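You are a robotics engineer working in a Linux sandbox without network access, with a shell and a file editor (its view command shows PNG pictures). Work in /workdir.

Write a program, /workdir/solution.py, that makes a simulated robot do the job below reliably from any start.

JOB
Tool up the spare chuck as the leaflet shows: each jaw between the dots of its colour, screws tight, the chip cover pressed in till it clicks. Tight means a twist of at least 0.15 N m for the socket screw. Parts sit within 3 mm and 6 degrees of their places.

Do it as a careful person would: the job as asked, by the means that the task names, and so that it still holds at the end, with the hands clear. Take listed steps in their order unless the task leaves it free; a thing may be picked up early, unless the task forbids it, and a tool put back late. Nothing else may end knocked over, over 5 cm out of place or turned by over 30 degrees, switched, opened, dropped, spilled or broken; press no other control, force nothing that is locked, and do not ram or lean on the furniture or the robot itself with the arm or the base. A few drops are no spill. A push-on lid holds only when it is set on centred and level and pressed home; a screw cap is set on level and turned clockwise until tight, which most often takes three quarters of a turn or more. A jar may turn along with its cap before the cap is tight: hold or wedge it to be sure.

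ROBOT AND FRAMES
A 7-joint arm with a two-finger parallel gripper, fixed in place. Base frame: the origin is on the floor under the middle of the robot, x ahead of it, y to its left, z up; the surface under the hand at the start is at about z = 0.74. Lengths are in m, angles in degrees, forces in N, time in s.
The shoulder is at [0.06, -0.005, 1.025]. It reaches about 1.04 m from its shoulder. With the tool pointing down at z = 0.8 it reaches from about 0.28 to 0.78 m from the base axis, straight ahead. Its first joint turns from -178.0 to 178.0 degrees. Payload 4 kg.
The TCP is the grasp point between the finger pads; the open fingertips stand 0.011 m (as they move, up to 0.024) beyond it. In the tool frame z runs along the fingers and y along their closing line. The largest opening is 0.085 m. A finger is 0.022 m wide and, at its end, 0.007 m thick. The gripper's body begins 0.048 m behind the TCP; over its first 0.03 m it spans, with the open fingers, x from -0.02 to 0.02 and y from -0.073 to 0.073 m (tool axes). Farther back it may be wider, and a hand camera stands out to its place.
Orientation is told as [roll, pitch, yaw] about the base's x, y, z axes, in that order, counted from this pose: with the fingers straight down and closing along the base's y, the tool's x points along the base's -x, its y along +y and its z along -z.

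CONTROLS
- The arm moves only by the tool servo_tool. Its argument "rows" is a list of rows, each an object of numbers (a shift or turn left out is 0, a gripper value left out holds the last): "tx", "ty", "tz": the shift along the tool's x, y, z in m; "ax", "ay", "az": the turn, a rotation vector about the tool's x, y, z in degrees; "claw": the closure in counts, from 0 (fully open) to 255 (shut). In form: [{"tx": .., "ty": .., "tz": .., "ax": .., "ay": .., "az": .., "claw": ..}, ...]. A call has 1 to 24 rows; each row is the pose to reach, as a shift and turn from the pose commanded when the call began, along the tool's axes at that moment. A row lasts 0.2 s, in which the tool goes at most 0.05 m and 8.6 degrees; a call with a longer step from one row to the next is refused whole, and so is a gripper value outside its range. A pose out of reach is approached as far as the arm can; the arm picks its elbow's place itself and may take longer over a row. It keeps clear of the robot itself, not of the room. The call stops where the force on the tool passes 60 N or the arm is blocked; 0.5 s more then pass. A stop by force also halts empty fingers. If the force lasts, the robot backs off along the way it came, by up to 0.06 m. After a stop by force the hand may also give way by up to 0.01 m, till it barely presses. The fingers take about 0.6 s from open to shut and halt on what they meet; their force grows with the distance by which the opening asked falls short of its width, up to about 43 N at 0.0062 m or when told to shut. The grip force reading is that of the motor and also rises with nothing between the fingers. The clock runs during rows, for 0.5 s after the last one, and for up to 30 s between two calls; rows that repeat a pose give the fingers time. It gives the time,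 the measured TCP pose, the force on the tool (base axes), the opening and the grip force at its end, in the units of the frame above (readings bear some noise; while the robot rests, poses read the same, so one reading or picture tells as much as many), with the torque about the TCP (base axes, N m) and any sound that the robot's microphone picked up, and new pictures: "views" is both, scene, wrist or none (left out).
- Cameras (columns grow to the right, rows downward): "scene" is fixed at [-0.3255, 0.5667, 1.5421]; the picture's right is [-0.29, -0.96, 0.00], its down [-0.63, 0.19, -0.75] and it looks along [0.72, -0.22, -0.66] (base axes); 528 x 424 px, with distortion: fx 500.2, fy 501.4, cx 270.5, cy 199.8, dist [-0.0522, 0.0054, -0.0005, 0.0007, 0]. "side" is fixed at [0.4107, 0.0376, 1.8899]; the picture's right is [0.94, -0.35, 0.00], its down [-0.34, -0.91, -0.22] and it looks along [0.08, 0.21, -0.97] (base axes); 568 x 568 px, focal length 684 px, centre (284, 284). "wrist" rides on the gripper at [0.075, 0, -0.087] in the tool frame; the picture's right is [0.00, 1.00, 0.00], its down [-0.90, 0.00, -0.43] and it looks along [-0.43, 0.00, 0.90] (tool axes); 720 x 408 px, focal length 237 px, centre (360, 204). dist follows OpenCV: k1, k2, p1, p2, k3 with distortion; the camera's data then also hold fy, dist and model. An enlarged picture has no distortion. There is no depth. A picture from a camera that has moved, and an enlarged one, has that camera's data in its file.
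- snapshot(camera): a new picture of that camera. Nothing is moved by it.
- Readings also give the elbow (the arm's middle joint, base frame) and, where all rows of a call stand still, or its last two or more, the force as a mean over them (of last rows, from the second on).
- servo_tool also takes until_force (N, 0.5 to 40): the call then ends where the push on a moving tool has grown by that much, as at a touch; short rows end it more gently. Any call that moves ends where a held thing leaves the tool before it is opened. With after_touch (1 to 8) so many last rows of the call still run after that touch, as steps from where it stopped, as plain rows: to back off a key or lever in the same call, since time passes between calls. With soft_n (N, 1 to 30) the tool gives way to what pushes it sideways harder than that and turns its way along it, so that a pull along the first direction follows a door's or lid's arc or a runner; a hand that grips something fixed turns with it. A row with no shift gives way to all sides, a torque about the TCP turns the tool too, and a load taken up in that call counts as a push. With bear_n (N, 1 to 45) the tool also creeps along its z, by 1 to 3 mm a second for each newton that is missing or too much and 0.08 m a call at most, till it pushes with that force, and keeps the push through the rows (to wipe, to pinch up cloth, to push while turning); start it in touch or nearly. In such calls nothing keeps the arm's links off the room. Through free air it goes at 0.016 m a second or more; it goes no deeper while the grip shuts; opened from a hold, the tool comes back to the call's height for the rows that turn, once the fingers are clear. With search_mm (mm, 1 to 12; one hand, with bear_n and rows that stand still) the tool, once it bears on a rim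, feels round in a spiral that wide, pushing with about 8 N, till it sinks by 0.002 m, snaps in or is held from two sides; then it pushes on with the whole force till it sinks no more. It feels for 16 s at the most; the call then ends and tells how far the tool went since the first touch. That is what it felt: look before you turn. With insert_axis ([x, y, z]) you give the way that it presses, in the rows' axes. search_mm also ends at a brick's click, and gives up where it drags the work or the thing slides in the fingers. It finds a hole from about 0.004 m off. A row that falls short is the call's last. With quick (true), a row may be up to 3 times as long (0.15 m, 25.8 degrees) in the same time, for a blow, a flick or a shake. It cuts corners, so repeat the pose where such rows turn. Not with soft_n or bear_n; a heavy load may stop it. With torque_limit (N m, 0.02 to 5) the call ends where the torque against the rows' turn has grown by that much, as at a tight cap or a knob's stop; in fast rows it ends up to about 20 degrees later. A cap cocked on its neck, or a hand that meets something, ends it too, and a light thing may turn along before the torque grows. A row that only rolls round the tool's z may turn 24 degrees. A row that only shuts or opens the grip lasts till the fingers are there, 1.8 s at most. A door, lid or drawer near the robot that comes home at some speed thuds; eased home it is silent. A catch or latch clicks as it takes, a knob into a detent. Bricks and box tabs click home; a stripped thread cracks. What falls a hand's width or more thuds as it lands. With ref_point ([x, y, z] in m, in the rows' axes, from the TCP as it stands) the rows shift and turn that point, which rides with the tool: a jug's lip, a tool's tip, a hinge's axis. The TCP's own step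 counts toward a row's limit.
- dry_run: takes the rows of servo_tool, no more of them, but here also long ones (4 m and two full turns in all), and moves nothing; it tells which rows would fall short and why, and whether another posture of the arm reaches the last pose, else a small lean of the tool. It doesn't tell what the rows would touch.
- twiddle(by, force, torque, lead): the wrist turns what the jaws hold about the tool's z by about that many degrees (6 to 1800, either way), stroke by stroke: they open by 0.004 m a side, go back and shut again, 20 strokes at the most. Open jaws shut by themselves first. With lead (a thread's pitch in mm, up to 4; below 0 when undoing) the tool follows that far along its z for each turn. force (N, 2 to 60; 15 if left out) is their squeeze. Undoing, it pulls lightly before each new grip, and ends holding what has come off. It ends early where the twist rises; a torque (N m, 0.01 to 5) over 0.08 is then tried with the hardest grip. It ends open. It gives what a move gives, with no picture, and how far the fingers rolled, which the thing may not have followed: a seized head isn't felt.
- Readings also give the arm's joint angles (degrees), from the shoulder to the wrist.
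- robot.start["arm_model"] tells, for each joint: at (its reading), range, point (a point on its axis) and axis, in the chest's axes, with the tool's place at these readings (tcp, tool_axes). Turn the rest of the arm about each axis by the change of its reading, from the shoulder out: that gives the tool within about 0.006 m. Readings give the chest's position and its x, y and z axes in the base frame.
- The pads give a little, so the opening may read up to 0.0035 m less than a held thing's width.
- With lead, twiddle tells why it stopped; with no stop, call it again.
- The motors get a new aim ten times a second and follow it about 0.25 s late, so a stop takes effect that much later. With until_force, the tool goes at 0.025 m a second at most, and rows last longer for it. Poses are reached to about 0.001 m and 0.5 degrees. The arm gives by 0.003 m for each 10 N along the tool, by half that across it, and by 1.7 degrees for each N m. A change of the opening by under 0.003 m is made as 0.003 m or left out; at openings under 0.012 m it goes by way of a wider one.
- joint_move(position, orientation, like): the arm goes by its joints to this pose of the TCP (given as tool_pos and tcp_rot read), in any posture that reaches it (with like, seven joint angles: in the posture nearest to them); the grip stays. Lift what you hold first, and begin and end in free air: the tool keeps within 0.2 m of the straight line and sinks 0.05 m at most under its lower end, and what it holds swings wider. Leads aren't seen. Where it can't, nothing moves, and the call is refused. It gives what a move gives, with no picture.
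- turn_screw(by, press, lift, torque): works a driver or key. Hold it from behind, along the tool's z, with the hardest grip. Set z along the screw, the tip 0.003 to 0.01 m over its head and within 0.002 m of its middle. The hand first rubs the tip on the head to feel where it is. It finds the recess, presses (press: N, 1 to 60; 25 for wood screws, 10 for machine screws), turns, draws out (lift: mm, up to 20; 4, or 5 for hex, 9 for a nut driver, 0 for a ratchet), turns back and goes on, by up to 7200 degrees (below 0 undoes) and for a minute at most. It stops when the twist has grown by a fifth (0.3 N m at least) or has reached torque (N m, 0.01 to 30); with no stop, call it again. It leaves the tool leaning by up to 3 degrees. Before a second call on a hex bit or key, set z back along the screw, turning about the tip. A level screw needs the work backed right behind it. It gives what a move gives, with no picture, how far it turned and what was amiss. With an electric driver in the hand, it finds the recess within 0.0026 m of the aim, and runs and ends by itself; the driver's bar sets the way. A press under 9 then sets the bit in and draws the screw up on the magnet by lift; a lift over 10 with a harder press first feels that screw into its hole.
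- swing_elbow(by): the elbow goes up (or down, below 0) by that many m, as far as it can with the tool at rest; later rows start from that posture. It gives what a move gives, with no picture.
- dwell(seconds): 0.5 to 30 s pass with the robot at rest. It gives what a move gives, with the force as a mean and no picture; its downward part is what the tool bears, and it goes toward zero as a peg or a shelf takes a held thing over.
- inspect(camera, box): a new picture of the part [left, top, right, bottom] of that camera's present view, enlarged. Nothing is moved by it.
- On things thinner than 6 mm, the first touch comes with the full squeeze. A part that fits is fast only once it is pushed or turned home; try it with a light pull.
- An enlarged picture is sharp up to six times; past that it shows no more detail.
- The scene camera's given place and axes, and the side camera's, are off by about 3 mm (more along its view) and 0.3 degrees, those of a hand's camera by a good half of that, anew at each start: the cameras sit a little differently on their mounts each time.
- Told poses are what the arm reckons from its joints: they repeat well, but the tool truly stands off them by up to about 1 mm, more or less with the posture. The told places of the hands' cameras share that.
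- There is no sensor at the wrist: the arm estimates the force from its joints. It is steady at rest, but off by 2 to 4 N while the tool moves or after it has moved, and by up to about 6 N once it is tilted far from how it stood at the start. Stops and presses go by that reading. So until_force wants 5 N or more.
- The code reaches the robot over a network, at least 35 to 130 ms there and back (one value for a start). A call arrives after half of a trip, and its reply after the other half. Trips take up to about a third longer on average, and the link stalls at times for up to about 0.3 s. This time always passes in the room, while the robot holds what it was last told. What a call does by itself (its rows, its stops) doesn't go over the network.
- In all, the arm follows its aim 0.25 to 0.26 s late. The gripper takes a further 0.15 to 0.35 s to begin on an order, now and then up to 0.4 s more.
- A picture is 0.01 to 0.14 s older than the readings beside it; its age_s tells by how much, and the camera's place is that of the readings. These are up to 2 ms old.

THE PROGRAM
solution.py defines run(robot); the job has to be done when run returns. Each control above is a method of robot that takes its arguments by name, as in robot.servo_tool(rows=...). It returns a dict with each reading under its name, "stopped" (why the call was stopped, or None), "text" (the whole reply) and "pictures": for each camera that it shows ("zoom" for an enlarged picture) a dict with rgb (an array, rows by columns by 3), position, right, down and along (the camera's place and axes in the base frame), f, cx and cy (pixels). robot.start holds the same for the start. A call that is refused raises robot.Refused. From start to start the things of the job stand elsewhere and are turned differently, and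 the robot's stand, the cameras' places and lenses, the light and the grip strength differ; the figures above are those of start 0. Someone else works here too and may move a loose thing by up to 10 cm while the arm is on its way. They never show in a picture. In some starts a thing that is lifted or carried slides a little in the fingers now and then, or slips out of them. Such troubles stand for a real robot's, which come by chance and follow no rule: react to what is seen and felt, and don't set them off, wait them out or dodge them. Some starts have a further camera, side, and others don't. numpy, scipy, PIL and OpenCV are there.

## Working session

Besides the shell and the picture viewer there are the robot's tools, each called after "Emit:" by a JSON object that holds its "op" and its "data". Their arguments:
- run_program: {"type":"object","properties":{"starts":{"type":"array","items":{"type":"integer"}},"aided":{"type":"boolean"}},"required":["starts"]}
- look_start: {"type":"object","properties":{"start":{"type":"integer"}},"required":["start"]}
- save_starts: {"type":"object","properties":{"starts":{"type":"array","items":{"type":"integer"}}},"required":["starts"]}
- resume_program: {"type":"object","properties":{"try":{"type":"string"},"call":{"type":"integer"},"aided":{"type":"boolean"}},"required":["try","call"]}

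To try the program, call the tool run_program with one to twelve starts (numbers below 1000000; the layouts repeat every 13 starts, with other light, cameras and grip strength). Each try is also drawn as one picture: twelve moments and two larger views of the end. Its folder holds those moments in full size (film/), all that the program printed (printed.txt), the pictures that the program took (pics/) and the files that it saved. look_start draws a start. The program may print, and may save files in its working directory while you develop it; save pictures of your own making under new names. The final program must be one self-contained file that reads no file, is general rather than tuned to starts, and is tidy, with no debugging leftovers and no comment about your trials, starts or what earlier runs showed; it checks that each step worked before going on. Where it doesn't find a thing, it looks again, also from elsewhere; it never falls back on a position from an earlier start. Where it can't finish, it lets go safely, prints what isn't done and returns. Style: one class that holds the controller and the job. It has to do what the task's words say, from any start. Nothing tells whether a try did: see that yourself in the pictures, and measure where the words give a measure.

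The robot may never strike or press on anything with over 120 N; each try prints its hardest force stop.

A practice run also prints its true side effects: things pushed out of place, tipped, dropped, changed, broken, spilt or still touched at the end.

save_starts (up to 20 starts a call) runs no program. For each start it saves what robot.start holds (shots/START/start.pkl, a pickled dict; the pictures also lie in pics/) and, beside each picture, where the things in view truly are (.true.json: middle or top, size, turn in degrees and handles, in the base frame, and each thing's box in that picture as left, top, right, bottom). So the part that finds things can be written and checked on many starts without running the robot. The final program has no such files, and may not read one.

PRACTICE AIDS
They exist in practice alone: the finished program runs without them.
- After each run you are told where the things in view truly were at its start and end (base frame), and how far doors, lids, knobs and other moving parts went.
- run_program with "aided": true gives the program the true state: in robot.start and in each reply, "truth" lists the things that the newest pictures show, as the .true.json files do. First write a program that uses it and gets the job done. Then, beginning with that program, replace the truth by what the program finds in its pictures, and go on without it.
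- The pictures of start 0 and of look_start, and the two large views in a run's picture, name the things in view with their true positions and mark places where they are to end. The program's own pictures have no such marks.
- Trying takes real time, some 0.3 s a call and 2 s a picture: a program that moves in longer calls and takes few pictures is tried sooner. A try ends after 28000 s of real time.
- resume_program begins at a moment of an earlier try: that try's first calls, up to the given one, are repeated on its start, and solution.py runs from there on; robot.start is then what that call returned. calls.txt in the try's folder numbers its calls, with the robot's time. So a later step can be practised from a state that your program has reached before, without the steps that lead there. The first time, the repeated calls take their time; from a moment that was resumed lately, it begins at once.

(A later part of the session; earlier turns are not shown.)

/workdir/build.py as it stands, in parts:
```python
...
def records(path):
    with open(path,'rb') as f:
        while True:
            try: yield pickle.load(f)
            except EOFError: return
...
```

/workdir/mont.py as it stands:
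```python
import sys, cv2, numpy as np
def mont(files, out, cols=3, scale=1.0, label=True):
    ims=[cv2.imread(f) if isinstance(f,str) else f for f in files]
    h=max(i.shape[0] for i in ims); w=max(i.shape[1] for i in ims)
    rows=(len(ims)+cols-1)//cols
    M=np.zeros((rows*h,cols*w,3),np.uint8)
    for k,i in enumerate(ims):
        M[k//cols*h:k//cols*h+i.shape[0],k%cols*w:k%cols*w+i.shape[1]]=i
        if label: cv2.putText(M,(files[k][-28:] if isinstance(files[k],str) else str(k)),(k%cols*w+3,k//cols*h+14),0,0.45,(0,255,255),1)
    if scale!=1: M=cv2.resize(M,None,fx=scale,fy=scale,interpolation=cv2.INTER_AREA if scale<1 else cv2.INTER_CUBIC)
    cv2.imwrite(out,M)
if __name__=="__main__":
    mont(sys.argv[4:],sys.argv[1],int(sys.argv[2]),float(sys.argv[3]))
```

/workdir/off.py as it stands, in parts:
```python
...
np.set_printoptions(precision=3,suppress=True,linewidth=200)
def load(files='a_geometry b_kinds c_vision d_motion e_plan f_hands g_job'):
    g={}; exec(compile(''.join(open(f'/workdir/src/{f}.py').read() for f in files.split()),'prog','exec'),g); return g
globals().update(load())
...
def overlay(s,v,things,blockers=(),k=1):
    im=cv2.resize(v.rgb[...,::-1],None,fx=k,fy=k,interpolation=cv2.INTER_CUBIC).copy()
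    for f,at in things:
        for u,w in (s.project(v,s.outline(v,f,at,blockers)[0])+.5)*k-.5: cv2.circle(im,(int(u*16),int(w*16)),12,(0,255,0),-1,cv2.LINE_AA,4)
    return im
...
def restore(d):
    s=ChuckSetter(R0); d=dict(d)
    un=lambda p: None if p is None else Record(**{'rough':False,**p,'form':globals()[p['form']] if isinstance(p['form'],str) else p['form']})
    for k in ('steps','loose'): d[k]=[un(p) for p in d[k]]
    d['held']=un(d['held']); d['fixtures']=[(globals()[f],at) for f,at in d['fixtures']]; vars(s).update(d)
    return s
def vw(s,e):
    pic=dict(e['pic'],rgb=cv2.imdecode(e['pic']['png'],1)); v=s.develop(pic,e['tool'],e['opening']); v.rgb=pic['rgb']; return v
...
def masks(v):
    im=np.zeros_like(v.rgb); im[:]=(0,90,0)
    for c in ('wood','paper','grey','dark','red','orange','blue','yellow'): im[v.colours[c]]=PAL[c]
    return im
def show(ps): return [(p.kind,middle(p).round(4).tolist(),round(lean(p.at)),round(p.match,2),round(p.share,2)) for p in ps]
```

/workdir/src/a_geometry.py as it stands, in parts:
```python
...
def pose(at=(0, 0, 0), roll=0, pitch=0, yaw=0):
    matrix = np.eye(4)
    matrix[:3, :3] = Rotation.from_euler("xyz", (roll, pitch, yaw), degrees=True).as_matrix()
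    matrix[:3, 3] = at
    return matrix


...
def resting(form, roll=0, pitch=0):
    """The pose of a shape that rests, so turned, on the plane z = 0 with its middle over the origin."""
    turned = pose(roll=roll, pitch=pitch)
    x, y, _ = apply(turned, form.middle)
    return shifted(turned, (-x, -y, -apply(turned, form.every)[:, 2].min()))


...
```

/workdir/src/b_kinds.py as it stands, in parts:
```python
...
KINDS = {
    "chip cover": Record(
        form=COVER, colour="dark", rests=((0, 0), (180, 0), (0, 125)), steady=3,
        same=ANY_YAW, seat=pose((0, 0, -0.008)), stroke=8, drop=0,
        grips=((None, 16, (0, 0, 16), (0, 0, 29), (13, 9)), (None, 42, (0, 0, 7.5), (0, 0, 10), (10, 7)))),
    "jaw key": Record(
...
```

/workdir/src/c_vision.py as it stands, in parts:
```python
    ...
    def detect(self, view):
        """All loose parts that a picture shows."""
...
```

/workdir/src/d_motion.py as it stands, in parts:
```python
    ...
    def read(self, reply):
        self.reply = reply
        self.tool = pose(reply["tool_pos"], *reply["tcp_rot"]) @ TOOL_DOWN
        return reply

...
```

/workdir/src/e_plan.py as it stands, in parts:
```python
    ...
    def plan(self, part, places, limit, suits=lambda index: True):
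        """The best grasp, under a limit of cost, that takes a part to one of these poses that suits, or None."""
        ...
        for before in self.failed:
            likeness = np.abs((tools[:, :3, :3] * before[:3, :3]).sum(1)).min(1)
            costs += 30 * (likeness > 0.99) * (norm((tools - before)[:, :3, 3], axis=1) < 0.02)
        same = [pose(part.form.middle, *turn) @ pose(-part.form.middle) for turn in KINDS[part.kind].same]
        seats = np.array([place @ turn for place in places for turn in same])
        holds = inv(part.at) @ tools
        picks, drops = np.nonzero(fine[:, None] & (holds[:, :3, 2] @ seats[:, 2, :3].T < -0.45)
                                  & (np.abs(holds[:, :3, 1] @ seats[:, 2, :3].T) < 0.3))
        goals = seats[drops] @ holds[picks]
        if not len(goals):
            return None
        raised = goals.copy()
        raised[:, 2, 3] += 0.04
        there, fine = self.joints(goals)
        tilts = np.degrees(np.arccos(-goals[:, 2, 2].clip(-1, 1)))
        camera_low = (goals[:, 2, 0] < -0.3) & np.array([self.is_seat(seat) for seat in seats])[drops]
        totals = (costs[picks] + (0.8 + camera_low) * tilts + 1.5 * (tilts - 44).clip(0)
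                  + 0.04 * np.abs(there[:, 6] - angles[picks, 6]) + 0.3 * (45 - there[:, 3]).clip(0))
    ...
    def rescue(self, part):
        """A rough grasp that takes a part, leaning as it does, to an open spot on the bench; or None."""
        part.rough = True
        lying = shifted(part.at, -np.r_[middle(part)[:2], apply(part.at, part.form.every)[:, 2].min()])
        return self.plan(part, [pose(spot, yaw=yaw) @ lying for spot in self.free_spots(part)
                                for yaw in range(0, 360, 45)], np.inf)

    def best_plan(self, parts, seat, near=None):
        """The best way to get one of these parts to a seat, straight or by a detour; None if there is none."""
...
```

```bash
cd /workdir && grep -v "fit \|colour\|review\|shows\|> sits\|let_go" runs/033_start700/out.txt | cut -c1-230 | head -150
```

```text
   0    0.0  > survey
  48   72.1  > do chip cover
  48   72.1    > choose chip cover
  48   72.1    < choose plan(chip cover@[0.5173 0.5601 0.7549]/l0/s1.59 cost 11 tilt 7 open 0.028 tool <[0.5184 0.5583 0.7796] [-180.   -7.  120.]>) cpu 0.2
  50   83.0    > grip plan(chip cover@[0.519  0.5609 0.7549]/l0/s1.81 cost 11 tilt 7 open 0.028 tool <[0.5195 0.5588 0.7796] [180.   -7.  104.2]>)
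  56   91.7    < grip <[0.5368 0.3248 0.8019] [  0.    0.  -14.9]> cpu 0.1
  56   91.7    > insert <[0.5368 0.3248 0.8019] [  0.    0.  -14.9]>
  59   98.5    ! FAIL insert RuntimeError('dev drop')
  59   98.5  ! FAIL do RuntimeError('dev drop')
chip cover: dev drop
  59   98.5  > recover
  60   99.9    > audit
  75  123.2  > do chip cover
  75  123.2    > choose chip cover
  75  123.2      > search chip cover [0.5369 0.2765 0.8774]
  88  152.3        > strays chip cover [view, view, view, view, view, view]
  88  152.3        < strays [chip cover@[0.5368 0.2785 0.8351]/l0/s0.59] cpu 8.2
  88  152.3      > rescue chip cover@[0.5368 0.2785 0.8351]/l0/s0.59
  88  152.3      < rescue plan(chip cover@[0.5368 0.2785 0.8351]/l0/s0.59 cost 83 tilt 0 open 0.028 tool <[0.5368 0.2785 0.8578] [180.   0. 165.]>) cpu 22.7
  88  152.3    < choose plan(chip cover@[0.5368 0.2785 0.8351]/l0/s0.59 cost 83 tilt 0 open 0.028 tool <[0.5368 0.2785 0.8578] [180.   0. 165.]>) cpu 47.4
  90  155.6    > grip plan(chip cover@[0.5368 0.2785 0.8351]/l0/s0.59 cost 83 tilt 0 open 0.028 tool <[0.5368 0.2785 0.8578] [180.   0. 165.]>)
  95  165.0    < grip <[0.1714 0.6048 0.74  ] [-0.3  0.  44.6]> cpu 0.0
  95  165.0    > set_down <[0.1714 0.6048 0.74  ] [-0.3  0.  44.6]>
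 101  179.0    > choose chip cover
 101  179.0      > search chip cover [0.1713 0.6049 0.755 ]
 109  197.6    < choose plan(chip cover@[0.1708 0.6044 0.7549]/l0/s1.68 cost 0 tilt 0 open 0.028 tool <[0.1708 0.6044 0.7798] [180.    0.  179.8]>) cpu 2.1
 111  201.9    > grip plan(chip cover@[0.1715 0.6046 0.7549]/l0/s1.67 cost 0 tilt 0 open 0.028 tool <[0.1715 0.6046 0.7798] [ 180.     0.  -179.7]>)
 117  212.5    < grip <[0.5368 0.3248 0.8019] [  0.    0.  -44.9]> cpu 0.1
 117  212.5    > insert <[0.5368 0.3248 0.8019] [  0.    0.  -44.9]>
 127  228.8    > press_home
 135  241.6    < sits True cpu 0.1
 135  241.6  > do jaw key (red)
 135  241.6    > choose jaw key (red)
 135  241.6    < choose plan(jaw key@[0.329  0.2909 0.7479]/l0/s1.53 cost 12 tilt 0 open 0.032 tool <[0.329  0.2909 0.7722] [180.    0.   49.2]>) cpu 2.0
 137  247.4    > grip plan(jaw key@[0.3293 0.2909 0.7479]/l0/s1.60 cost 8 tilt 0 open 0.032 tool <[0.3293 0.2909 0.7722] [180.   0.  52.]>)
 142  254.9    ! FAIL grip RuntimeError('it is no longer where it was')
 142  254.9  ! FAIL do RuntimeError('it is no longer where it was')
jaw key (red): it is no longer where it was
 142  254.9  > recover
 143  256.4  > do jaw key (red)
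 143  256.4    > choose jaw key (red)
 143  256.4      > search jaw key [0.3293 0.2909 0.7479]
 150  271.2    < choose plan(jaw key@[0.3285 0.2913 0.7479]/l0/s1.39 cost 18 tilt 0 open 0.024 tool <[0.3285 0.2913 0.7724] [180.    0.  138.5]>) cpu 3.7
 152  277.3    > grip plan(jaw key@[0.3292 0.2909 0.7479]/l0/s1.63 cost 18 tilt 0 open 0.024 tool <[0.3292 0.2909 0.7724] [180.    0.  141.4]>)
 158  287.6    < grip <[0.565  0.3531 0.8129] [ 0.   0.  45.1]> cpu 0.1
 158  287.6    > insert <[0.565  0.3531 0.8129] [ 0.   0.  45.1]>
 169  304.9    < sits True cpu 0.1
 169  304.9  > do jaw key (yellow)
 169  304.9    > choose jaw key (yellow)
 169  304.9    < choose plan(jaw key@[0.5925 0.4524 0.7479]/l0/s1.56 cost 37 tilt 0 open 0.032 tool <[0.5925 0.4524 0.7737] [180.    0.  110.8]>) cpu 2.2
 171  309.6    > grip plan(jaw key@[0.593  0.4526 0.7479]/l0/s1.62 cost 26 tilt 0 open 0.032 tool <[0.593  0.4526 0.7722] [180.    0.  112.3]>)
 177  320.8    < grip <[0.5472 0.2862 0.8129] [  0.    0.  105.1]> cpu 0.1
 177  320.8    > insert <[0.5472 0.2862 0.8129] [  0.    0.  105.1]>
 190  338.1    < sits True cpu 0.1
 190  338.1  > do jaw key (blue)
 190  338.1    > choose jaw key (blue)
 190  338.1    < choose plan(jaw key@[0.4228 0.3041 0.7479]/l0/s1.44 cost 74 tilt 7 open 0.024 tool <[0.4108 0.3107 0.7735] [180.    7.  151.2]>) cpu 1.6
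 192  342.8    > grip plan(jaw key@[0.4236 0.3039 0.7479]/l0/s1.65 cost 74 tilt 7 open 0.024 tool <[0.4116 0.3106 0.7735] [-180.     7.   151.1]>)
 198  355.2    < grip <[0.4982 0.3351 0.8129] [  0.    0.  -14.9]> cpu 0.1
 198  355.2    > insert <[0.4982 0.3351 0.8129] [  0.    0.  -14.9]>
 200  360.4    ! FAIL insert RuntimeError('dev drop')
 200  360.4  ! FAIL do RuntimeError('dev drop')
jaw key (blue): dev drop
 200  360.4  > recover
 201  361.7    > audit
 217  390.7  > do jaw key (blue)
 217  390.7    > choose jaw key (blue)
 217  390.7      > search jaw key [0.4848 0.3197 0.8707]
 234  425.5        > strays jaw key [view, view, view, view, view, view]
 234  425.5        < strays [jaw key@[0.4949 0.3029 0.8157]/l89/s0.55] cpu 7.2
 234  425.5      > rescue jaw key@[0.4949 0.3029 0.8157]/l89/s0.55
 234  425.5      < rescue plan(jaw key@[0.4949 0.3029 0.8157]/l89/s0.55 cost 58 tilt 0 open 0.028 tool <[0.4949 0.3029 0.8372] [180.   0.  75.]>) cpu 1.1
 234  425.5    < choose plan(jaw key@[0.4949 0.3029 0.8157]/l89/s0.55 cost 58 tilt 0 open 0.028 tool <[0.4949 0.3029 0.8372] [180.   0.  75.]>) cpu 14.9
 236  448.9    > grip plan(jaw key@[0.4949 0.3029 0.8157]/l89/s0.55 cost 58 tilt 0 open 0.028 tool <[0.4949 0.3029 0.8372] [180.   0.  75.]>)
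 241  457.6    < grip <[0.1467 0.5024 0.7463] [-128.9   88.8  -98.2]> cpu 0.0
 241  457.6    > set_down <[0.1467 0.5024 0.7463] [-128.9   88.8  -98.2]>
 247  471.3    > choose jaw key (blue)
 247  471.3      > search jaw key [0.1535 0.5065 0.7461]
 255  487.9    < choose plan(jaw key@[0.1538 0.5065 0.7459]/l89/s1.45 cost 107 tilt 32 open 0.032 tool <[0.1654 0.5131 0.7673] [180.   32.   29.9]>) cpu 6.4
 259  503.4    > grip plan(jaw key@[0.1527 0.5064 0.7459]/l89/s1.68 cost 102 tilt 32 open 0.032 tool <[0.1643 0.5132 0.7673] [180.   32.   30.2]>)
 265  518.8    < grip <[0.2063 0.3888 0.7399] [  0.   0. -45.]> cpu 0.1
 265  518.8    > set_down <[0.2063 0.3888 0.7399] [  0.   0. -45.]>
 271  532.6    > choose jaw key (blue)
 271  532.6    < choose plan(jaw key@[0.2063 0.3888 0.7479]/l0/s1.68 cost 11 tilt 0 open 0.032 tool <[0.2063 0.3888 0.7722] [180.   0. -45.]>) cpu 0.1
 274  537.8    > grip plan(jaw key@[0.2062 0.3896 0.7479]/l0/s1.65 cost 10 tilt 0 open 0.032 tool <[0.2062 0.3896 0.7722] [180.    0.  -44.9]>)
 280  548.5    < grip <[0.4982 0.3351 0.8129] [  0.    0.  165.1]> cpu 0.1
 280  548.5    > insert <[0.4982 0.3351 0.8129] [  0.    0.  165.1]>
 296  572.8    < sits True cpu 0.1
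 296  572.8  > do jaw (red)
 296  572.8    > choose jaw (red)
 296  572.8    < choose plan(red jaw@[0.4182 0.4231 0.7579]/l0/s1.72 cost 11 tilt 0 open 0.036 tool <[0.4112 0.4099 0.7855] [180.    0.  -28.1]>) cpu 0.2
 298  575.5    > grip plan(red jaw@[0.4187 0.4228 0.7579]/l0/s1.77 cost 10 tilt 0 open 0.036 tool <[0.4117 0.4096 0.7855] [180.   0. -28.]>)
 304  586.8    < grip <[0.5834 0.3715 0.8199] [ 0.   0.  45.1]> cpu 0.1
 304  586.8    > insert <[0.5834 0.3715 0.8199] [ 0.   0.  45.1]>
 317  604.5    < sits True cpu 0.1
 317  604.5  > do jaw (yellow)
 317  604.5    > choose jaw (yellow)
 317  604.5    < choose plan(yellow jaw@[0.2596 0.4895 0.7579]/l0/s1.62 cost 8 tilt 0 open 0.042 tool <[0.2565 0.4811 0.7741] [-180.     0.    69.9]>) cpu 0.1
 319  609.4    > grip plan(yellow jaw@[0.26   0.4896 0.7579]/l0/s1.55 cost 5 tilt 0 open 0.042 tool <[0.2569 0.4811 0.7741] [-180.     0.    69.8]>)
 325  621.0    < grip <[0.554  0.2611 0.8199] [  0.    0.  -74.9]> cpu 0.2
 325  621.0    > insert <[0.554  0.2611 0.8199] [  0.    0.  -74.9]>
 339  643.7    < sits True cpu 0.2
 339  643.7  > do jaw (blue)
 339  643.7    > choose jaw (blue)
 339  643.7    < choose plan(blue jaw@[0.3673 0.4956 0.7579]/l0/s1.61 cost 4 tilt 0 open 0.042 tool <[0.3748 0.5006 0.7741] [180.    0.   34.3]>) cpu 0.2
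 341  649.4    > grip plan(blue jaw@[0.369  0.4953 0.7579]/l0/s1.53 cost 1 tilt 0 open 0.042 tool <[0.3764 0.5004 0.7741] [180.    0.   34.5]>)
 347  661.6    < grip <[0.473  0.3418 0.8199] [  0.    0.  165.1]> cpu 0.2
 347  661.6    > insert <[0.473  0.3418 0.8199] [  0.    0.  165.1]>
 350  669.4    ! FAIL insert RuntimeError('dev drop')
 350  669.4  ! FAIL do RuntimeError('dev drop')
jaw (blue): dev drop
 350  669.4  > recover
 351  671.0    > audit
 374  720.0      < sits False cpu 0.5
 374  720.0  > do jaw (yellow)
 374  720.0    > choose jaw (yellow)
 374  720.0      > search yellow jaw [0.5506 0.2736 0.8379]
 390  751.8        > strays yellow jaw [view, view, view, view, view, view]
 390  751.8        < strays [yellow jaw@[0.5548 0.2764 0.8374]/l32/s0.16] cpu 38.0
 390  751.8      > rescue yellow jaw@[0.5548 0.2764 0.8374]/l32/s0.16
 390  751.8      < rescue plan(yellow jaw@[0.5548 0.2764 0.8374]/l32/s0.16 cost 99 tilt 0 open 0.049 tool <[0.5543 0.2744 0.8452] [180.   0.  75.]>) cpu 2.5
 390  751.8    < choose plan(yellow jaw@[0.5548 0.2764 0.8374]/l32/s0.16 cost 99 tilt 0 open 0.049 tool <[0.5543 0.2744 0.8452] [180.   0.  75.]>) cpu 46.4
 391  785.9    > grip plan(yellow jaw@[0.5548 0.2764 0.8374]/l32/s0.16 cost 99 tilt 0 open 0.049 tool <[0.5543 0.2744 0.8452] [180.   0.  75.]>)
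 396  793.5    ! FAIL grip RuntimeError('the fingers do not get round it')
 396  793.5  ! FAIL do RuntimeError('the fingers do not get round it')
jaw (yellow): the fingers do not get round it
 396  793.5  > recover
 397  795.2    > audit
 423  849.4      < sits False cpu 0.4
 423  849.4  > do jaw key (yellow)
 423  849.4    > choose jaw key (yellow)
 423  849.4      > search jaw key [0.5472 0.2862 0.8209]
 440  881.8        > strays jaw key [view, view, view, view, view, view]
 440  881.8        < strays [jaw key@[0.5691 0.2844 0.8176]/l79/s0.17] cpu 7.9
 440  881.8      > rescue jaw key@[0.5691 0.2844 0.8176]/l79/s0.17
 440  881.8    ! FAIL choose RuntimeError('it cannot be taken as it lies')
 440  881.8  ! FAIL do RuntimeError('it cannot be taken as it lies')
jaw key (yellow): it cannot be taken as it lies
 440  881.8  > recover
 441  910.3    > audit
 454  937.1  > do jaw key (yellow)
 454  937.1    > choose jaw key (yellow)
 454  937.1      > search jaw key [0.5691 0.2844 0.8176]
 471  971.0        > strays jaw key [view, view, view, view, view, view]
 471  971.0        < strays [jaw key@[0.5216 0.2804 0.8191]/l79/s0.21] cpu 8.2
 471  971.0      > rescue jaw key@[0.5216 0.2804 0.8191]/l79/s0.21
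 471  971.0      < rescue plan(jaw key@[0.5216 0.2804 0.8191]/l79/s0.21 cost 85 tilt 0 open 0.034 tool <[0.5177 0.2794 0.8354] [180.   0.  15.]>) cpu 4.7
 471  971.0    < choose plan(jaw key@[0.5216 0.2804 0.8191]/l79/s0.21 cost 85 tilt 0 open 0.034 tool <[0.5177 0.2794 0.8354] [180.   0.  15.]>) cpu 19.2
 473  999.8    > grip plan(jaw key@[0.5216 0.2804 0.8191]/l79/s0.21 cost 85 tilt 0 open 0.034 tool <[0.5177 0.2794 0.8354] [180.   0.  15.]>)
 478 1008.3    ! FAIL grip RuntimeError('the fingers do not get round it')
```

View /workdir/runs/033_start700/film.png

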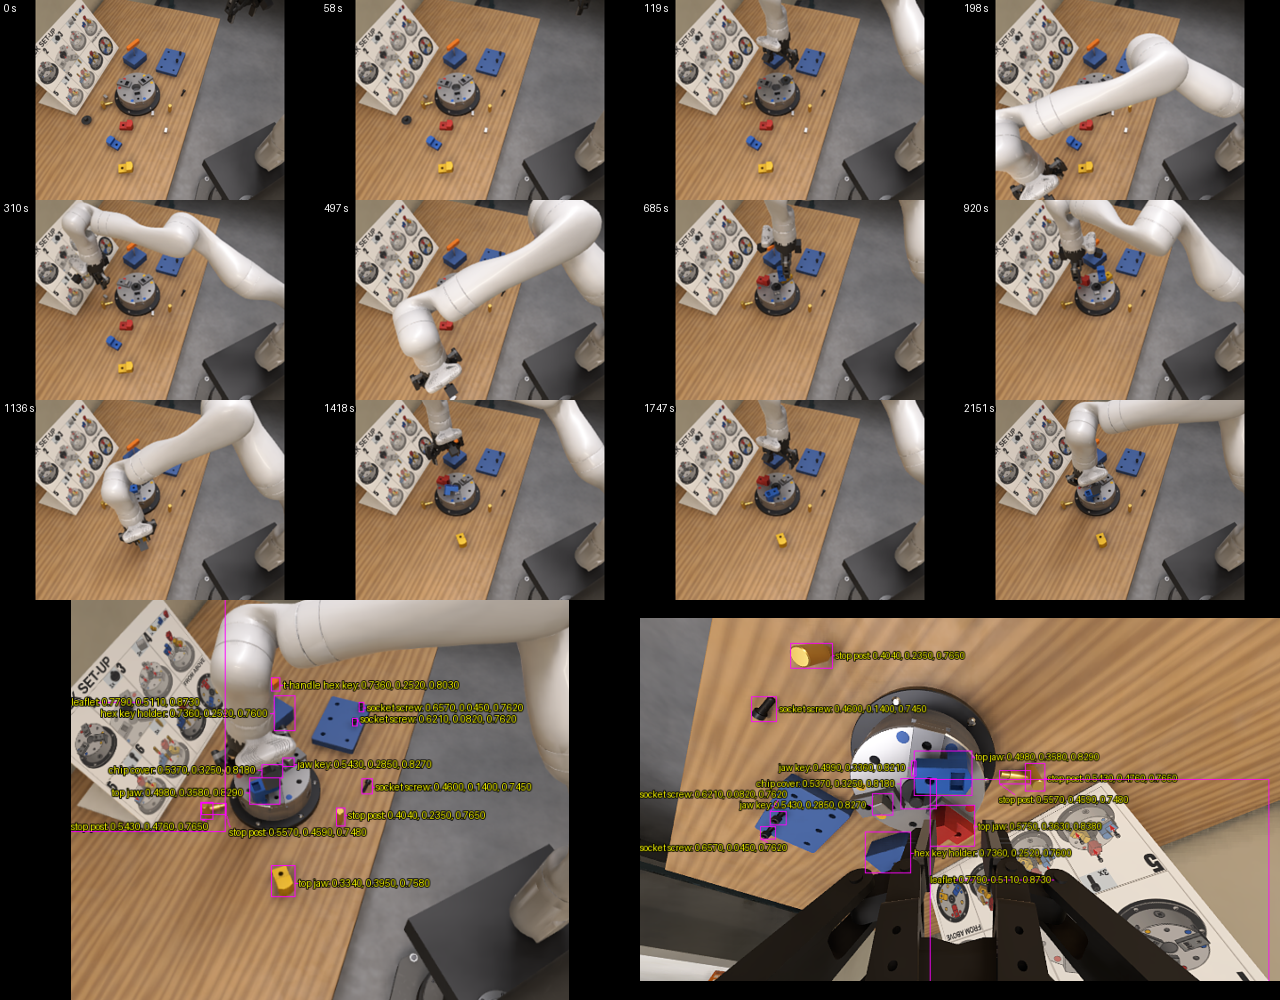

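```bash
cd /workdir && cat > t18.py <<'EOF'
# sizes in plan()
import off
from off import *
src=''.join(open(f'/workdir/src/{f}.py').read() for f in 'a_geometry b_kinds c_vision d_motion e_plan f_hands g_job'.split())
src=src.replace("        goals = seats[drops] @ holds[picks]\n","        SIZES.append((len(tools),len(seats),len(picks)))\n        return None\n")
g={'SIZES':[]}; exec(src,g)
for k,v in g.items(): setattr(off,k,v); globals()[k]=v
s=off.restore([x for n,name,x in records('runs/028_start400/states.pkl')][0])
for kind,traits in KINDS.items():
    if kind in('blue jaw','yellow jaw'): continue
    step=next(x for x in s.steps if x.kind==kind)
    for rest in traits.rests:
        xy=s.spots[len(s.spots)//2]; p=Record(kind=kind,form=traits.form,at=pose(xy,yaw=20)@resting(traits.form,*rest),score=1.5,rough=False)
        s.loose=[p]; SIZES.clear(); s.best_plan([p],step.at); a=max(SIZES,key=lambda z:z[2]); SIZES.clear(); s.rescue(p)
        print(kind,rest,a,SIZES)
EOF
python3 t18.py
```

```text
chip cover (0, 0) (1008, 4176, 357312) [(8136, 576, 3795264)]
chip cover (180, 0) (1152, 4176, 806976) [(8664, 576, 4019328)]
chip cover (0, 125) (1110, 4176, 458304) [(5168, 576, 518424)]
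jaw key (0, 0) (904, 864, 91872) [(3508, 96, 138096)]
jaw key (90, 0) (834, 864, 56736) [(5436, 96, 212016)]
jaw key (0, 90) (618, 864, 89664) [(2276, 96, 88944)]
red jaw (0, 0) (1710, 432, 69984) [(7934, 24, 159552)]
red jaw (90, 0) (1184, 432, 38640) [(5864, 24, 112728)]
red jaw (-90, 0) (1184, 432, 39888) [(6040, 24, 123984)]
red jaw (0, 90) (1398, 432, 104736) [(10444, 24, 204384)]
red jaw (180, 0) (1698, 432, 117960) [(8456, 24, 172488)]
red jaw (180, 31) (1538, 432, 110928) [(3820, 24, 77784)]
red jaw (0, -90) (1402, 432, 34752) [(9384, 24, 182088)]
screw (0, 83) (226, 1872, 43320) [(590, 576, 64872)]
screw (180, 0) (1008, 1872, 63648) [(9720, 576, 4540032)]
screw (0, 0) (1104, 1872, 221472) [(10704, 576, 4979520)]
stop post (0, 0) (1800, 4176, 657744) [(12384, 576, 5731200)]
stop post (0, 90) (806, 4176, 280608) [(1184, 576, 168720)]
stop post (180, 0) (1752, 4176, 648528) [(12336, 576, 5713920)]
```

```bash
cd /workdir && grep -v "fit \|colour\|review\|shows\|> sits\|let_go" runs/033_start705/out.txt | cut -c1-200 | sed -n '5,62p'; grep -n "jaw (blue)" runs/033_start705/out.txt | head -5
```

```text
  32   52.6    > grip plan(chip cover@[0.4364 0.5278 0.7549]/l0/s1.59 cost 1 tilt 0 open 0.028 tool <[0.4364 0.5278 0.7799] [-180.     0.  -164.3]>)
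  38   61.1    < grip <[0.5024 0.3602 0.8019] [ 0.   0.  -0.1]> cpu 0.1
  38   61.1    > insert <[0.5024 0.3602 0.8019] [ 0.   0.  -0.1]>
  40   66.3    ! FAIL insert RuntimeError('dev drop')
  40   66.3  ! FAIL do RuntimeError('dev drop')
chip cover: dev drop
  40   66.3  > recover
  41   67.7    > audit
  57   96.0  > do chip cover
  57   96.0    > choose chip cover
  57   96.0      > search chip cover [0.5373 0.321  0.8799]
  74  125.5        > strays chip cover [view, view, view, view, view, view]
  74  125.5        < strays [chip cover@[0.5886 0.2677 0.7536]/l54/s0.37] cpu 5.7
  74  125.5      > rescue chip cover@[0.5886 0.2677 0.7536]/l54/s0.37
  74  125.5      < rescue plan(chip cover@[0.5886 0.2677 0.7536]/l54/s0.37 cost 88 tilt 0 open 0.050 tool <[0.5852 0.2646 0.7654] [180.   0. 150.]>) cpu 4.0
  74  125.5    < choose plan(chip cover@[0.5886 0.2677 0.7536]/l54/s0.37 cost 88 tilt 0 open 0.050 tool <[0.5852 0.2646 0.7654] [180.   0. 150.]>) cpu 12.9
  76  141.5    > grip plan(chip cover@[0.5886 0.2677 0.7536]/l54/s0.37 cost 88 tilt 0 open 0.050 tool <[0.5852 0.2646 0.7654] [180.   0. 150.]>)
  81  160.7    < grip <[0.371  0.2573 0.7632] [-152.9   48.9 -124.9]> cpu 0.0
  81  160.7    > set_down <[0.371  0.2573 0.7632] [-152.9   48.9 -124.9]>
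  86  170.9    > choose chip cover
  86  170.9      > search chip cover [0.3823 0.2617 0.7544]
  94  188.1    < choose plan(chip cover@[0.3907 0.2518 0.7543]/l54/s1.24 cost 13 tilt 0 open 0.054 tool <[0.3878 0.2476 0.7705] [180.    0.   55.3]>) cpu 44.6
  96  221.5    > choose chip cover
  96  221.5      > search chip cover [0.3907 0.2518 0.7543]
 103  235.2    < choose plan(chip cover@[0.3907 0.2519 0.7543]/l54/s1.24 cost 34 tilt 20 open 0.054 tool <[0.3911 0.2439 0.7716] [-159.7    0.    41.1]>) cpu 32.5
 105  269.1    > choose chip cover
 105  269.1      > search chip cover [0.3907 0.2519 0.7543]
 111  281.2      > rescue chip cover@[0.3908 0.252  0.7543]/l54/s1.29
 111  281.2      < rescue plan(chip cover@[0.3908 0.252  0.7543]/l54/s1.29 cost 85 tilt 0 open 0.050 tool <[0.387  0.2495 0.7638] [180.   0. 105.]>) cpu 3.7
 111  281.2    < choose plan(chip cover@[0.3908 0.252  0.7543]/l54/s1.29 cost 85 tilt 0 open 0.050 tool <[0.387  0.2495 0.7638] [180.   0. 105.]>) cpu 5.0
 112  288.2    > grip plan(chip cover@[0.3908 0.252  0.7543]/l54/s1.29 cost 85 tilt 0 open 0.050 tool <[0.387  0.2495 0.7638] [180.   0. 105.]>)
 117  296.5    < grip <[0.3754 0.2515 0.7629] [ 180.    55.  -124.2]> cpu 0.0
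 117  296.5    > set_down <[0.3754 0.2515 0.7629] [ 180.    55.  -124.2]>
 122  303.6    > choose chip cover
 122  303.6      > search chip cover [0.3823 0.2617 0.7543]
 130  319.2    < choose plan(chip cover@[0.3824 0.262  0.7543]/l54/s1.28 cost 14 tilt 0 open 0.054 tool <[0.3794 0.2578 0.7705] [180.    0.   54.7]>) cpu 31.5
 132  352.6    > choose chip cover
 132  352.6      > search chip cover [0.3824 0.262  0.7543]
 139  366.1    < choose plan(chip cover@[0.3822 0.2622 0.7543]/l54/s1.28 cost 34 tilt 20 open 0.054 tool <[0.3826 0.2542 0.7716] [-159.7    0.    40.3]>) cpu 30.8
 141  400.2    > choose chip cover
 141  400.2      > search chip cover [0.3822 0.2622 0.7543]
 147  412.3      > rescue chip cover@[0.3823 0.2619 0.7543]/l54/s1.29
 147  412.3      < rescue plan(chip cover@[0.3823 0.2619 0.7543]/l54/s1.29 cost 86 tilt 0 open 0.050 tool <[0.3811 0.2577 0.7638] [180.   0. 180.]>) cpu 4.0
 147  412.3    < choose plan(chip cover@[0.3823 0.2619 0.7543]/l54/s1.29 cost 86 tilt 0 open 0.050 tool <[0.3811 0.2577 0.7638] [180.   0. 180.]>) cpu 5.1
 148  419.1    > grip plan(chip cover@[0.3823 0.2619 0.7543]/l54/s1.29 cost 86 tilt 0 open 0.050 tool <[0.3811 0.2577 0.7638] [180.   0. 180.]>)
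 153  427.2    < grip <[0.3752 0.2516 0.7629] [-180.    55.  -125.3]> cpu 0.0
 153  427.2    > set_down <[0.3752 0.2516 0.7629] [-180.    55.  -125.3]>
 159  435.5    > choose chip cover
 159  435.5      > search chip cover [0.3823 0.2617 0.7543]
 167  453.3    < choose plan(chip cover@[0.3826 0.2616 0.7543]/l54/s1.29 cost 13 tilt 0 open 0.054 tool <[0.3796 0.2574 0.7705] [180.    0.   54.5]>) cpu 33.1
 170  488.1    > grip plan(chip cover@[0.3827 0.2618 0.7543]/l54/s1.01 cost 10 tilt 0 open 0.054 tool <[0.3797 0.2577 0.7705] [180.    0.   53.8]>)
 176  525.6    < grip <[0.1843 0.4355 0.7629] [-180.   55.  -90.]> cpu 0.1
 176  525.6    > set_down <[0.1843 0.4355 0.7629] [-180.   55.  -90.]>
 182  535.6  ! FAIL do RuntimeError('it could not be brought into a handy position')
chip cover: it could not be brought into a handy position
 182  535.6  > recover
 183  536.8  > do chip cover
 183  536.8    > choose chip cover
345: 432 1011.9  > do jaw (blue)
346: 432 1011.9    > choose jaw (blue)
357:jaw (blue): dev drop
376: 459 1057.6      > shows jaw (blue) [view, view, view, view, view, view]
379: 459 1057.6  > do jaw (blue)
```

```bash
cd /workdir && grep -v "fit \|colour\|review\|shows\|> sits\|let_go" runs/033_start705/out.txt | cut -c1-200 | sed -n '63,82p'; sed -n '379,400p' runs/033_start705/out.txt | cut -c1-330; cd runs/033_start705/ov; ls | awk -F_ '$1>=94 && $1<=106' | tr '\n' ' '; cd /workdir; python3 -c "
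import cv2,numpy as np
ims=[cv2.imread('runs/033_start705/ov/%04d_detect.jpg'%n) for n in (94,96,105,169)]
cv2.imwrite('pics/x.jpg',np.vstack([np.hstack(ims[:2]),np.hstack(ims[2:])]))"
```

```text
 183  536.8    < choose plan(chip cover@[0.1843 0.4478 0.7543]/l54/s1.01 cost 100 tilt 32 open 0.054 tool <[0.1843 0.449  0.7681] [-180.   32.   90.]>) cpu 33.2
 185  568.8    > grip plan(chip cover@[0.1848 0.4494 0.7543]/l54/s1.20 cost 102 tilt 32 open 0.054 tool <[0.1848 0.4507 0.7681] [180.   32.   90.3]>)
 191  607.4    < grip <[0.3884 0.2556 0.7503] [  0.  35. 135.]> cpu 0.2
 191  607.4    > set_down <[0.3884 0.2556 0.7503] [  0.  35. 135.]>
 198  618.9    > choose chip cover
 198  618.9      > search chip cover [0.3823 0.2617 0.7626]
 207  638.8    < choose plan(chip cover@[0.3873 0.2565 0.7549]/l0/s1.72 cost 0 tilt 0 open 0.028 tool <[0.3873 0.2565 0.7799] [180.    0.  134.9]>) cpu 1.6
 210  642.8    > grip plan(chip cover@[0.3876 0.2567 0.7549]/l0/s1.70 cost 0 tilt 0 open 0.028 tool <[0.3876 0.2567 0.7799] [180.    0.  134.8]>)
 216  651.3    < grip <[0.5024 0.3602 0.8019] [ 0.   0.  -0.1]> cpu 0.2
 216  651.3    > insert <[0.5024 0.3602 0.8019] [ 0.   0.  -0.1]>
 225  661.5    > press_home
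 233  673.1    < sits True cpu 0.1
 233  673.1  > do jaw key (red)
 233  673.1    > choose jaw key (red)
 233  673.1    < choose plan(jaw key@[0.3345 0.4586 0.7479]/l0/s1.47 cost 11 tilt 0 open 0.032 tool <[0.3345 0.4586 0.7723] [180.    0.  118.4]>) cpu 0.3
 237  680.1    > grip plan(jaw key@[0.3347 0.4577 0.7479]/l0/s1.55 cost 20 tilt 0 open 0.024 tool <[0.3347 0.4577 0.7725] [180.    0.   25.7]>)
 243  689.0    < grip <[0.5307 0.3884 0.8129] [ 0.   0.  44.9]> cpu 0.1
 243  689.0    > insert <[0.5307 0.3884 0.8129] [ 0.   0.  44.9]>
 255  702.6    < sits True cpu 0.1
 255  702.6  > do jaw key (yellow)
 459 1057.6  > do jaw (blue)
 459 1057.6    > choose jaw (blue)
 459 1057.6      > search blue jaw [0.5567 0.3847 0.9028]
 476 1087.3        > strays blue jaw [view, view, view, view, view, view]
 476 1087.3        < strays [] cpu 0.7
 476 1087.3        > review [view, view, view, view, view, view]
 476 1087.3        < review [screw@[0.449  0.1894 0.7455]/l83/s1.40] cpu 1.5
 484 1106.9        > review [view, view, view]
 484 1106.9        < review [] cpu 1.0
 500 1125.2        > review [view, view, view, view, view, view, view, view]
 500 1125.2        < review [stop post@[ 0.6872 -0.013   0.7654]/l0/s1.55, stop post@[ 0.595  -0.0332  0.7654]/l0/s1.45, screw@[0.6078 0.1112 0.7624]/l0/s1.43, stop post@[0.5784 0.0451 0.7654]/l0/s1.42, screw@[0.6404 0.0707 0.7624]/l0/s1.33, screw@[0.4496 0.1888 0.7455]/l83/s1.27] cpu 3.8
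 518 1152.8        > review [view, view, view, view, view, view, view, view]
 518 1152.8        < review [stop post@[0.5786 0.0456 0.7654]/l0/s1.50, screw@[0.6074 0.1115 0.7624]/l0/s1.44, stop post@[ 0.5956 -0.0325  0.7654]/l0/s1.43, stop post@[ 0.687  -0.0126  0.7654]/l0/s1.37, screw@[0.6405 0.0713 0.7624]/l0/s1.31, screw@[0.4503 0.1898 0.7455]/l83/s1.15] cpu 3.8
 533 1173.3        > review [view, view, view, view, view, view, view]
 533 1173.3        < review [stop post@[0.5788 0.0454 0.7654]/l0/s1.45, stop post@[ 0.6877 -0.0126  0.7654]/l0/s1.43, stop post@[ 0.5957 -0.0336  0.7654]/l0/s1.33, screw@[0.4496 0.1888 0.7455]/l83/s1.30, screw@[0.6077 0.1117 0.7624]/l0/s1.30, screw@[0.6402 0.0712 0.7624]/l0/s1.17] cpu 4.1
 533 1173.3    ! FAIL choose RuntimeError('it was not found')
 533 1173.3  ! FAIL do RuntimeError('it was not found')
jaw (blue): it was not found
 533 1173.3  > recover
 534 1178.8  > do jaw (blue)
 534 1178.8    > choose jaw (blue)
 534 1178.8      > search blue jaw None
0094_detect.jpg 0096_detect.jpg 0098_detect.jpg 0101_detect.jpg 0103_detect.jpg 0105_detect.jpg [ WARN:0@0.031] global loadsave.cpp:275 findDecoder imread_('runs/033_start705/ov/0169_detect.jpg'): can't open/read file: check file path/integrity
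Traceback (most recent call last):
  File "<string>", line 4, in <module>
    cv2.imwrite('pics/x.jpg',np.vstack([np.hstack(ims[:2]),np.hstack(ims[2:])]))
                                                           ~~~~~~~~~^^^^^^^^^
ValueError: all the input arrays must have same number of dimensions, but the array at index 0 has 3 dimension(s) and the array at index 1 has 1 dimension(s)
```

View /workdir/pics/x.jpg

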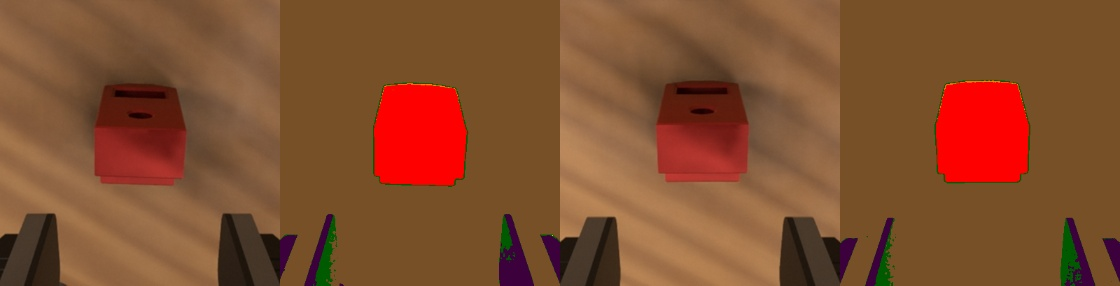

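```bash
cd /workdir; cat > t19.py <<'EOF'
from off import *
V={e['n']:e for e in records('runs/033_start705/views.pkl')}
print([n for n in V if 90<n<200])
ims=[]
for n in (94,96,105,185):
    e=V[n]; st=dict(e['state']); st.pop('bare'); s=restore(st); v=vw(s,e)
    conf=s.confirm; L=[]
    def c(view,part,b):
        r=conf(view,part,b); print(n,part.kind,np.round(part.at[2,:3],2),'match %.2f share %.2f'%(part.match,getattr(part,'share',-1)),r); L.append(part); return r
    s.confirm=c
    print(show(s.detect(v)),[t for t in e['truth'] if 'cover' in t['name']]); ims+=[np.vstack([overlay(s,v,[(p.form,p.at) for p in L[:1]])[:,160:560],masks(v)[:,160:560]])]
cv2.imwrite('pics/x.jpg',np.hstack(ims))
EOF
python3 t19.py
```

```text
[92, 94, 96, 98, 101, 103, 105, 107, 109, 111, 125, 128, 130, 132, 134, 137, 139, 141, 143, 145, 147, 162, 165, 167, 170, 173, 178, 185, 188, 194]
94 chip cover [-0.82  0.   -0.57] match 0.85 share 0.39 True
94 chip cover [0. 0. 1.] match 0.73 share 0.17 False
94 chip cover [-0.82  0.   -0.57] match 0.77 share 0.18 False
94 screw [-0.99  0.    0.12] match 0.69 share 0.38 True
94 screw [-0.99  0.    0.12] match 0.56 share 0.29 False
94 jaw key [0. 0. 1.] match 0.88 share 0.44 True
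[('chip cover', [0.3902, 0.2523, 0.7543], 55, 0.85, np.float64(0.39)), ('screw', [0.4485, 0.1889, 0.7455], 83, 0.69, np.float64(0.38)), ('jaw key', [0.323, 0.3079, 0.7479], 0, 0.88, np.float64(0.44))] [{'name': 'chip cover', 'centre': [0.39, 0.252, 0.754], 'size': [0.042, 0.042, 0.03], 'yaw': 70.0, 'tilt': 125, 'foot_top_z': [0.726, 0.783]}]
96 chip cover [-0.82  0.   -0.57] match 0.68 share 0.28 False
96 chip cover [0. 0. 1.] match 0.56 share 0.15 False
96 chip cover [-0.82  0.   -0.57] match 0.58 share 0.12 False
96 screw [-0.99  0.    0.12] match 0.71 share 0.62 True
96 jaw key [0. 0. 1.] match 0.83 share 0.58 True
96 jaw key [0. 1. 0.] match 0.71 share 0.27 False
[('screw', [0.4488, 0.1885, 0.7455], 83, 0.71, np.float64(0.62)), ('jaw key', [0.3234, 0.3075, 0.7479], 0, 0.83, np.float64(0.58))] [{'name': 'chip cover', 'centre': [0.39, 0.252, 0.754], 'size': [0.042, 0.042, 0.03], 'yaw': 70.0, 'tilt': 125, 'foot_top_z': [0.726, 0.783]}]
105 chip cover [-0.82  0.   -0.57] match 0.69 share 0.09 False
105 chip cover [-0.82  0.   -0.57] match 0.65 share 0.29 False
105 chip cover [ 0.  0. -1.] match 0.58 share 0.06 False
105 jaw key [0. 0. 1.] match 0.90 share 0.51 True
105 jaw key [0. 1. 0.] match 0.79 share 0.30 True
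[('jaw key', [0.3235, 0.3074, 0.7479], 0, 0.9, np.float64(0.51))] [{'name': 'chip cover', 'centre': [0.39, 0.252, 0.754], 'size': [0.042, 0.042, 0.03], 'yaw': 70.0, 'tilt': 125, 'foot_top_z': [0.726, 0.783]}]
185 red jaw [0. 0. 1.] match 0.65 share 0.28 True
185 red jaw [0. 0. 1.] match 0.54 share 0.26 False
185 red jaw [ 0.  0. -1.] match 0.60 share 0.20 False
185 red jaw [-0.52  0.   -0.86] match 0.60 share 0.06 False
185 red jaw [0. 1. 0.] match 0.57 share 0.13 False
185 chip cover [-0.82  0.   -0.57] match 0.81 share 0.38 True
185 chip cover [ 0.  0. -1.] match 0.74 share 0.22 False
185 chip cover [-0.82  0.   -0.57] match 0.74 share 0.15 False
185 jaw key [0. 0. 1.] match 0.72 share 0.47 True
185 jaw key [-1.  0.  0.] match 0.60 share 0.39 False
[('red jaw', [0.284, 0.4063, 0.7579], 0, 0.65, np.float64(0.28)), ('chip cover', [0.1848, 0.4494, 0.7543], 55, 0.81, np.float64(0.38)), ('jaw key', [0.3236, 0.3062, 0.7479], 0, 0.72, np.float64(0.47))] [{'name': 'chip cover', 'centre': [0.184, 0.449, 0.754], 'size': [0.042, 0.042, 0.03], 'yaw': 109.0, 'tilt': 125, 'foot_top_z': [0.725, 0.783]}]
```

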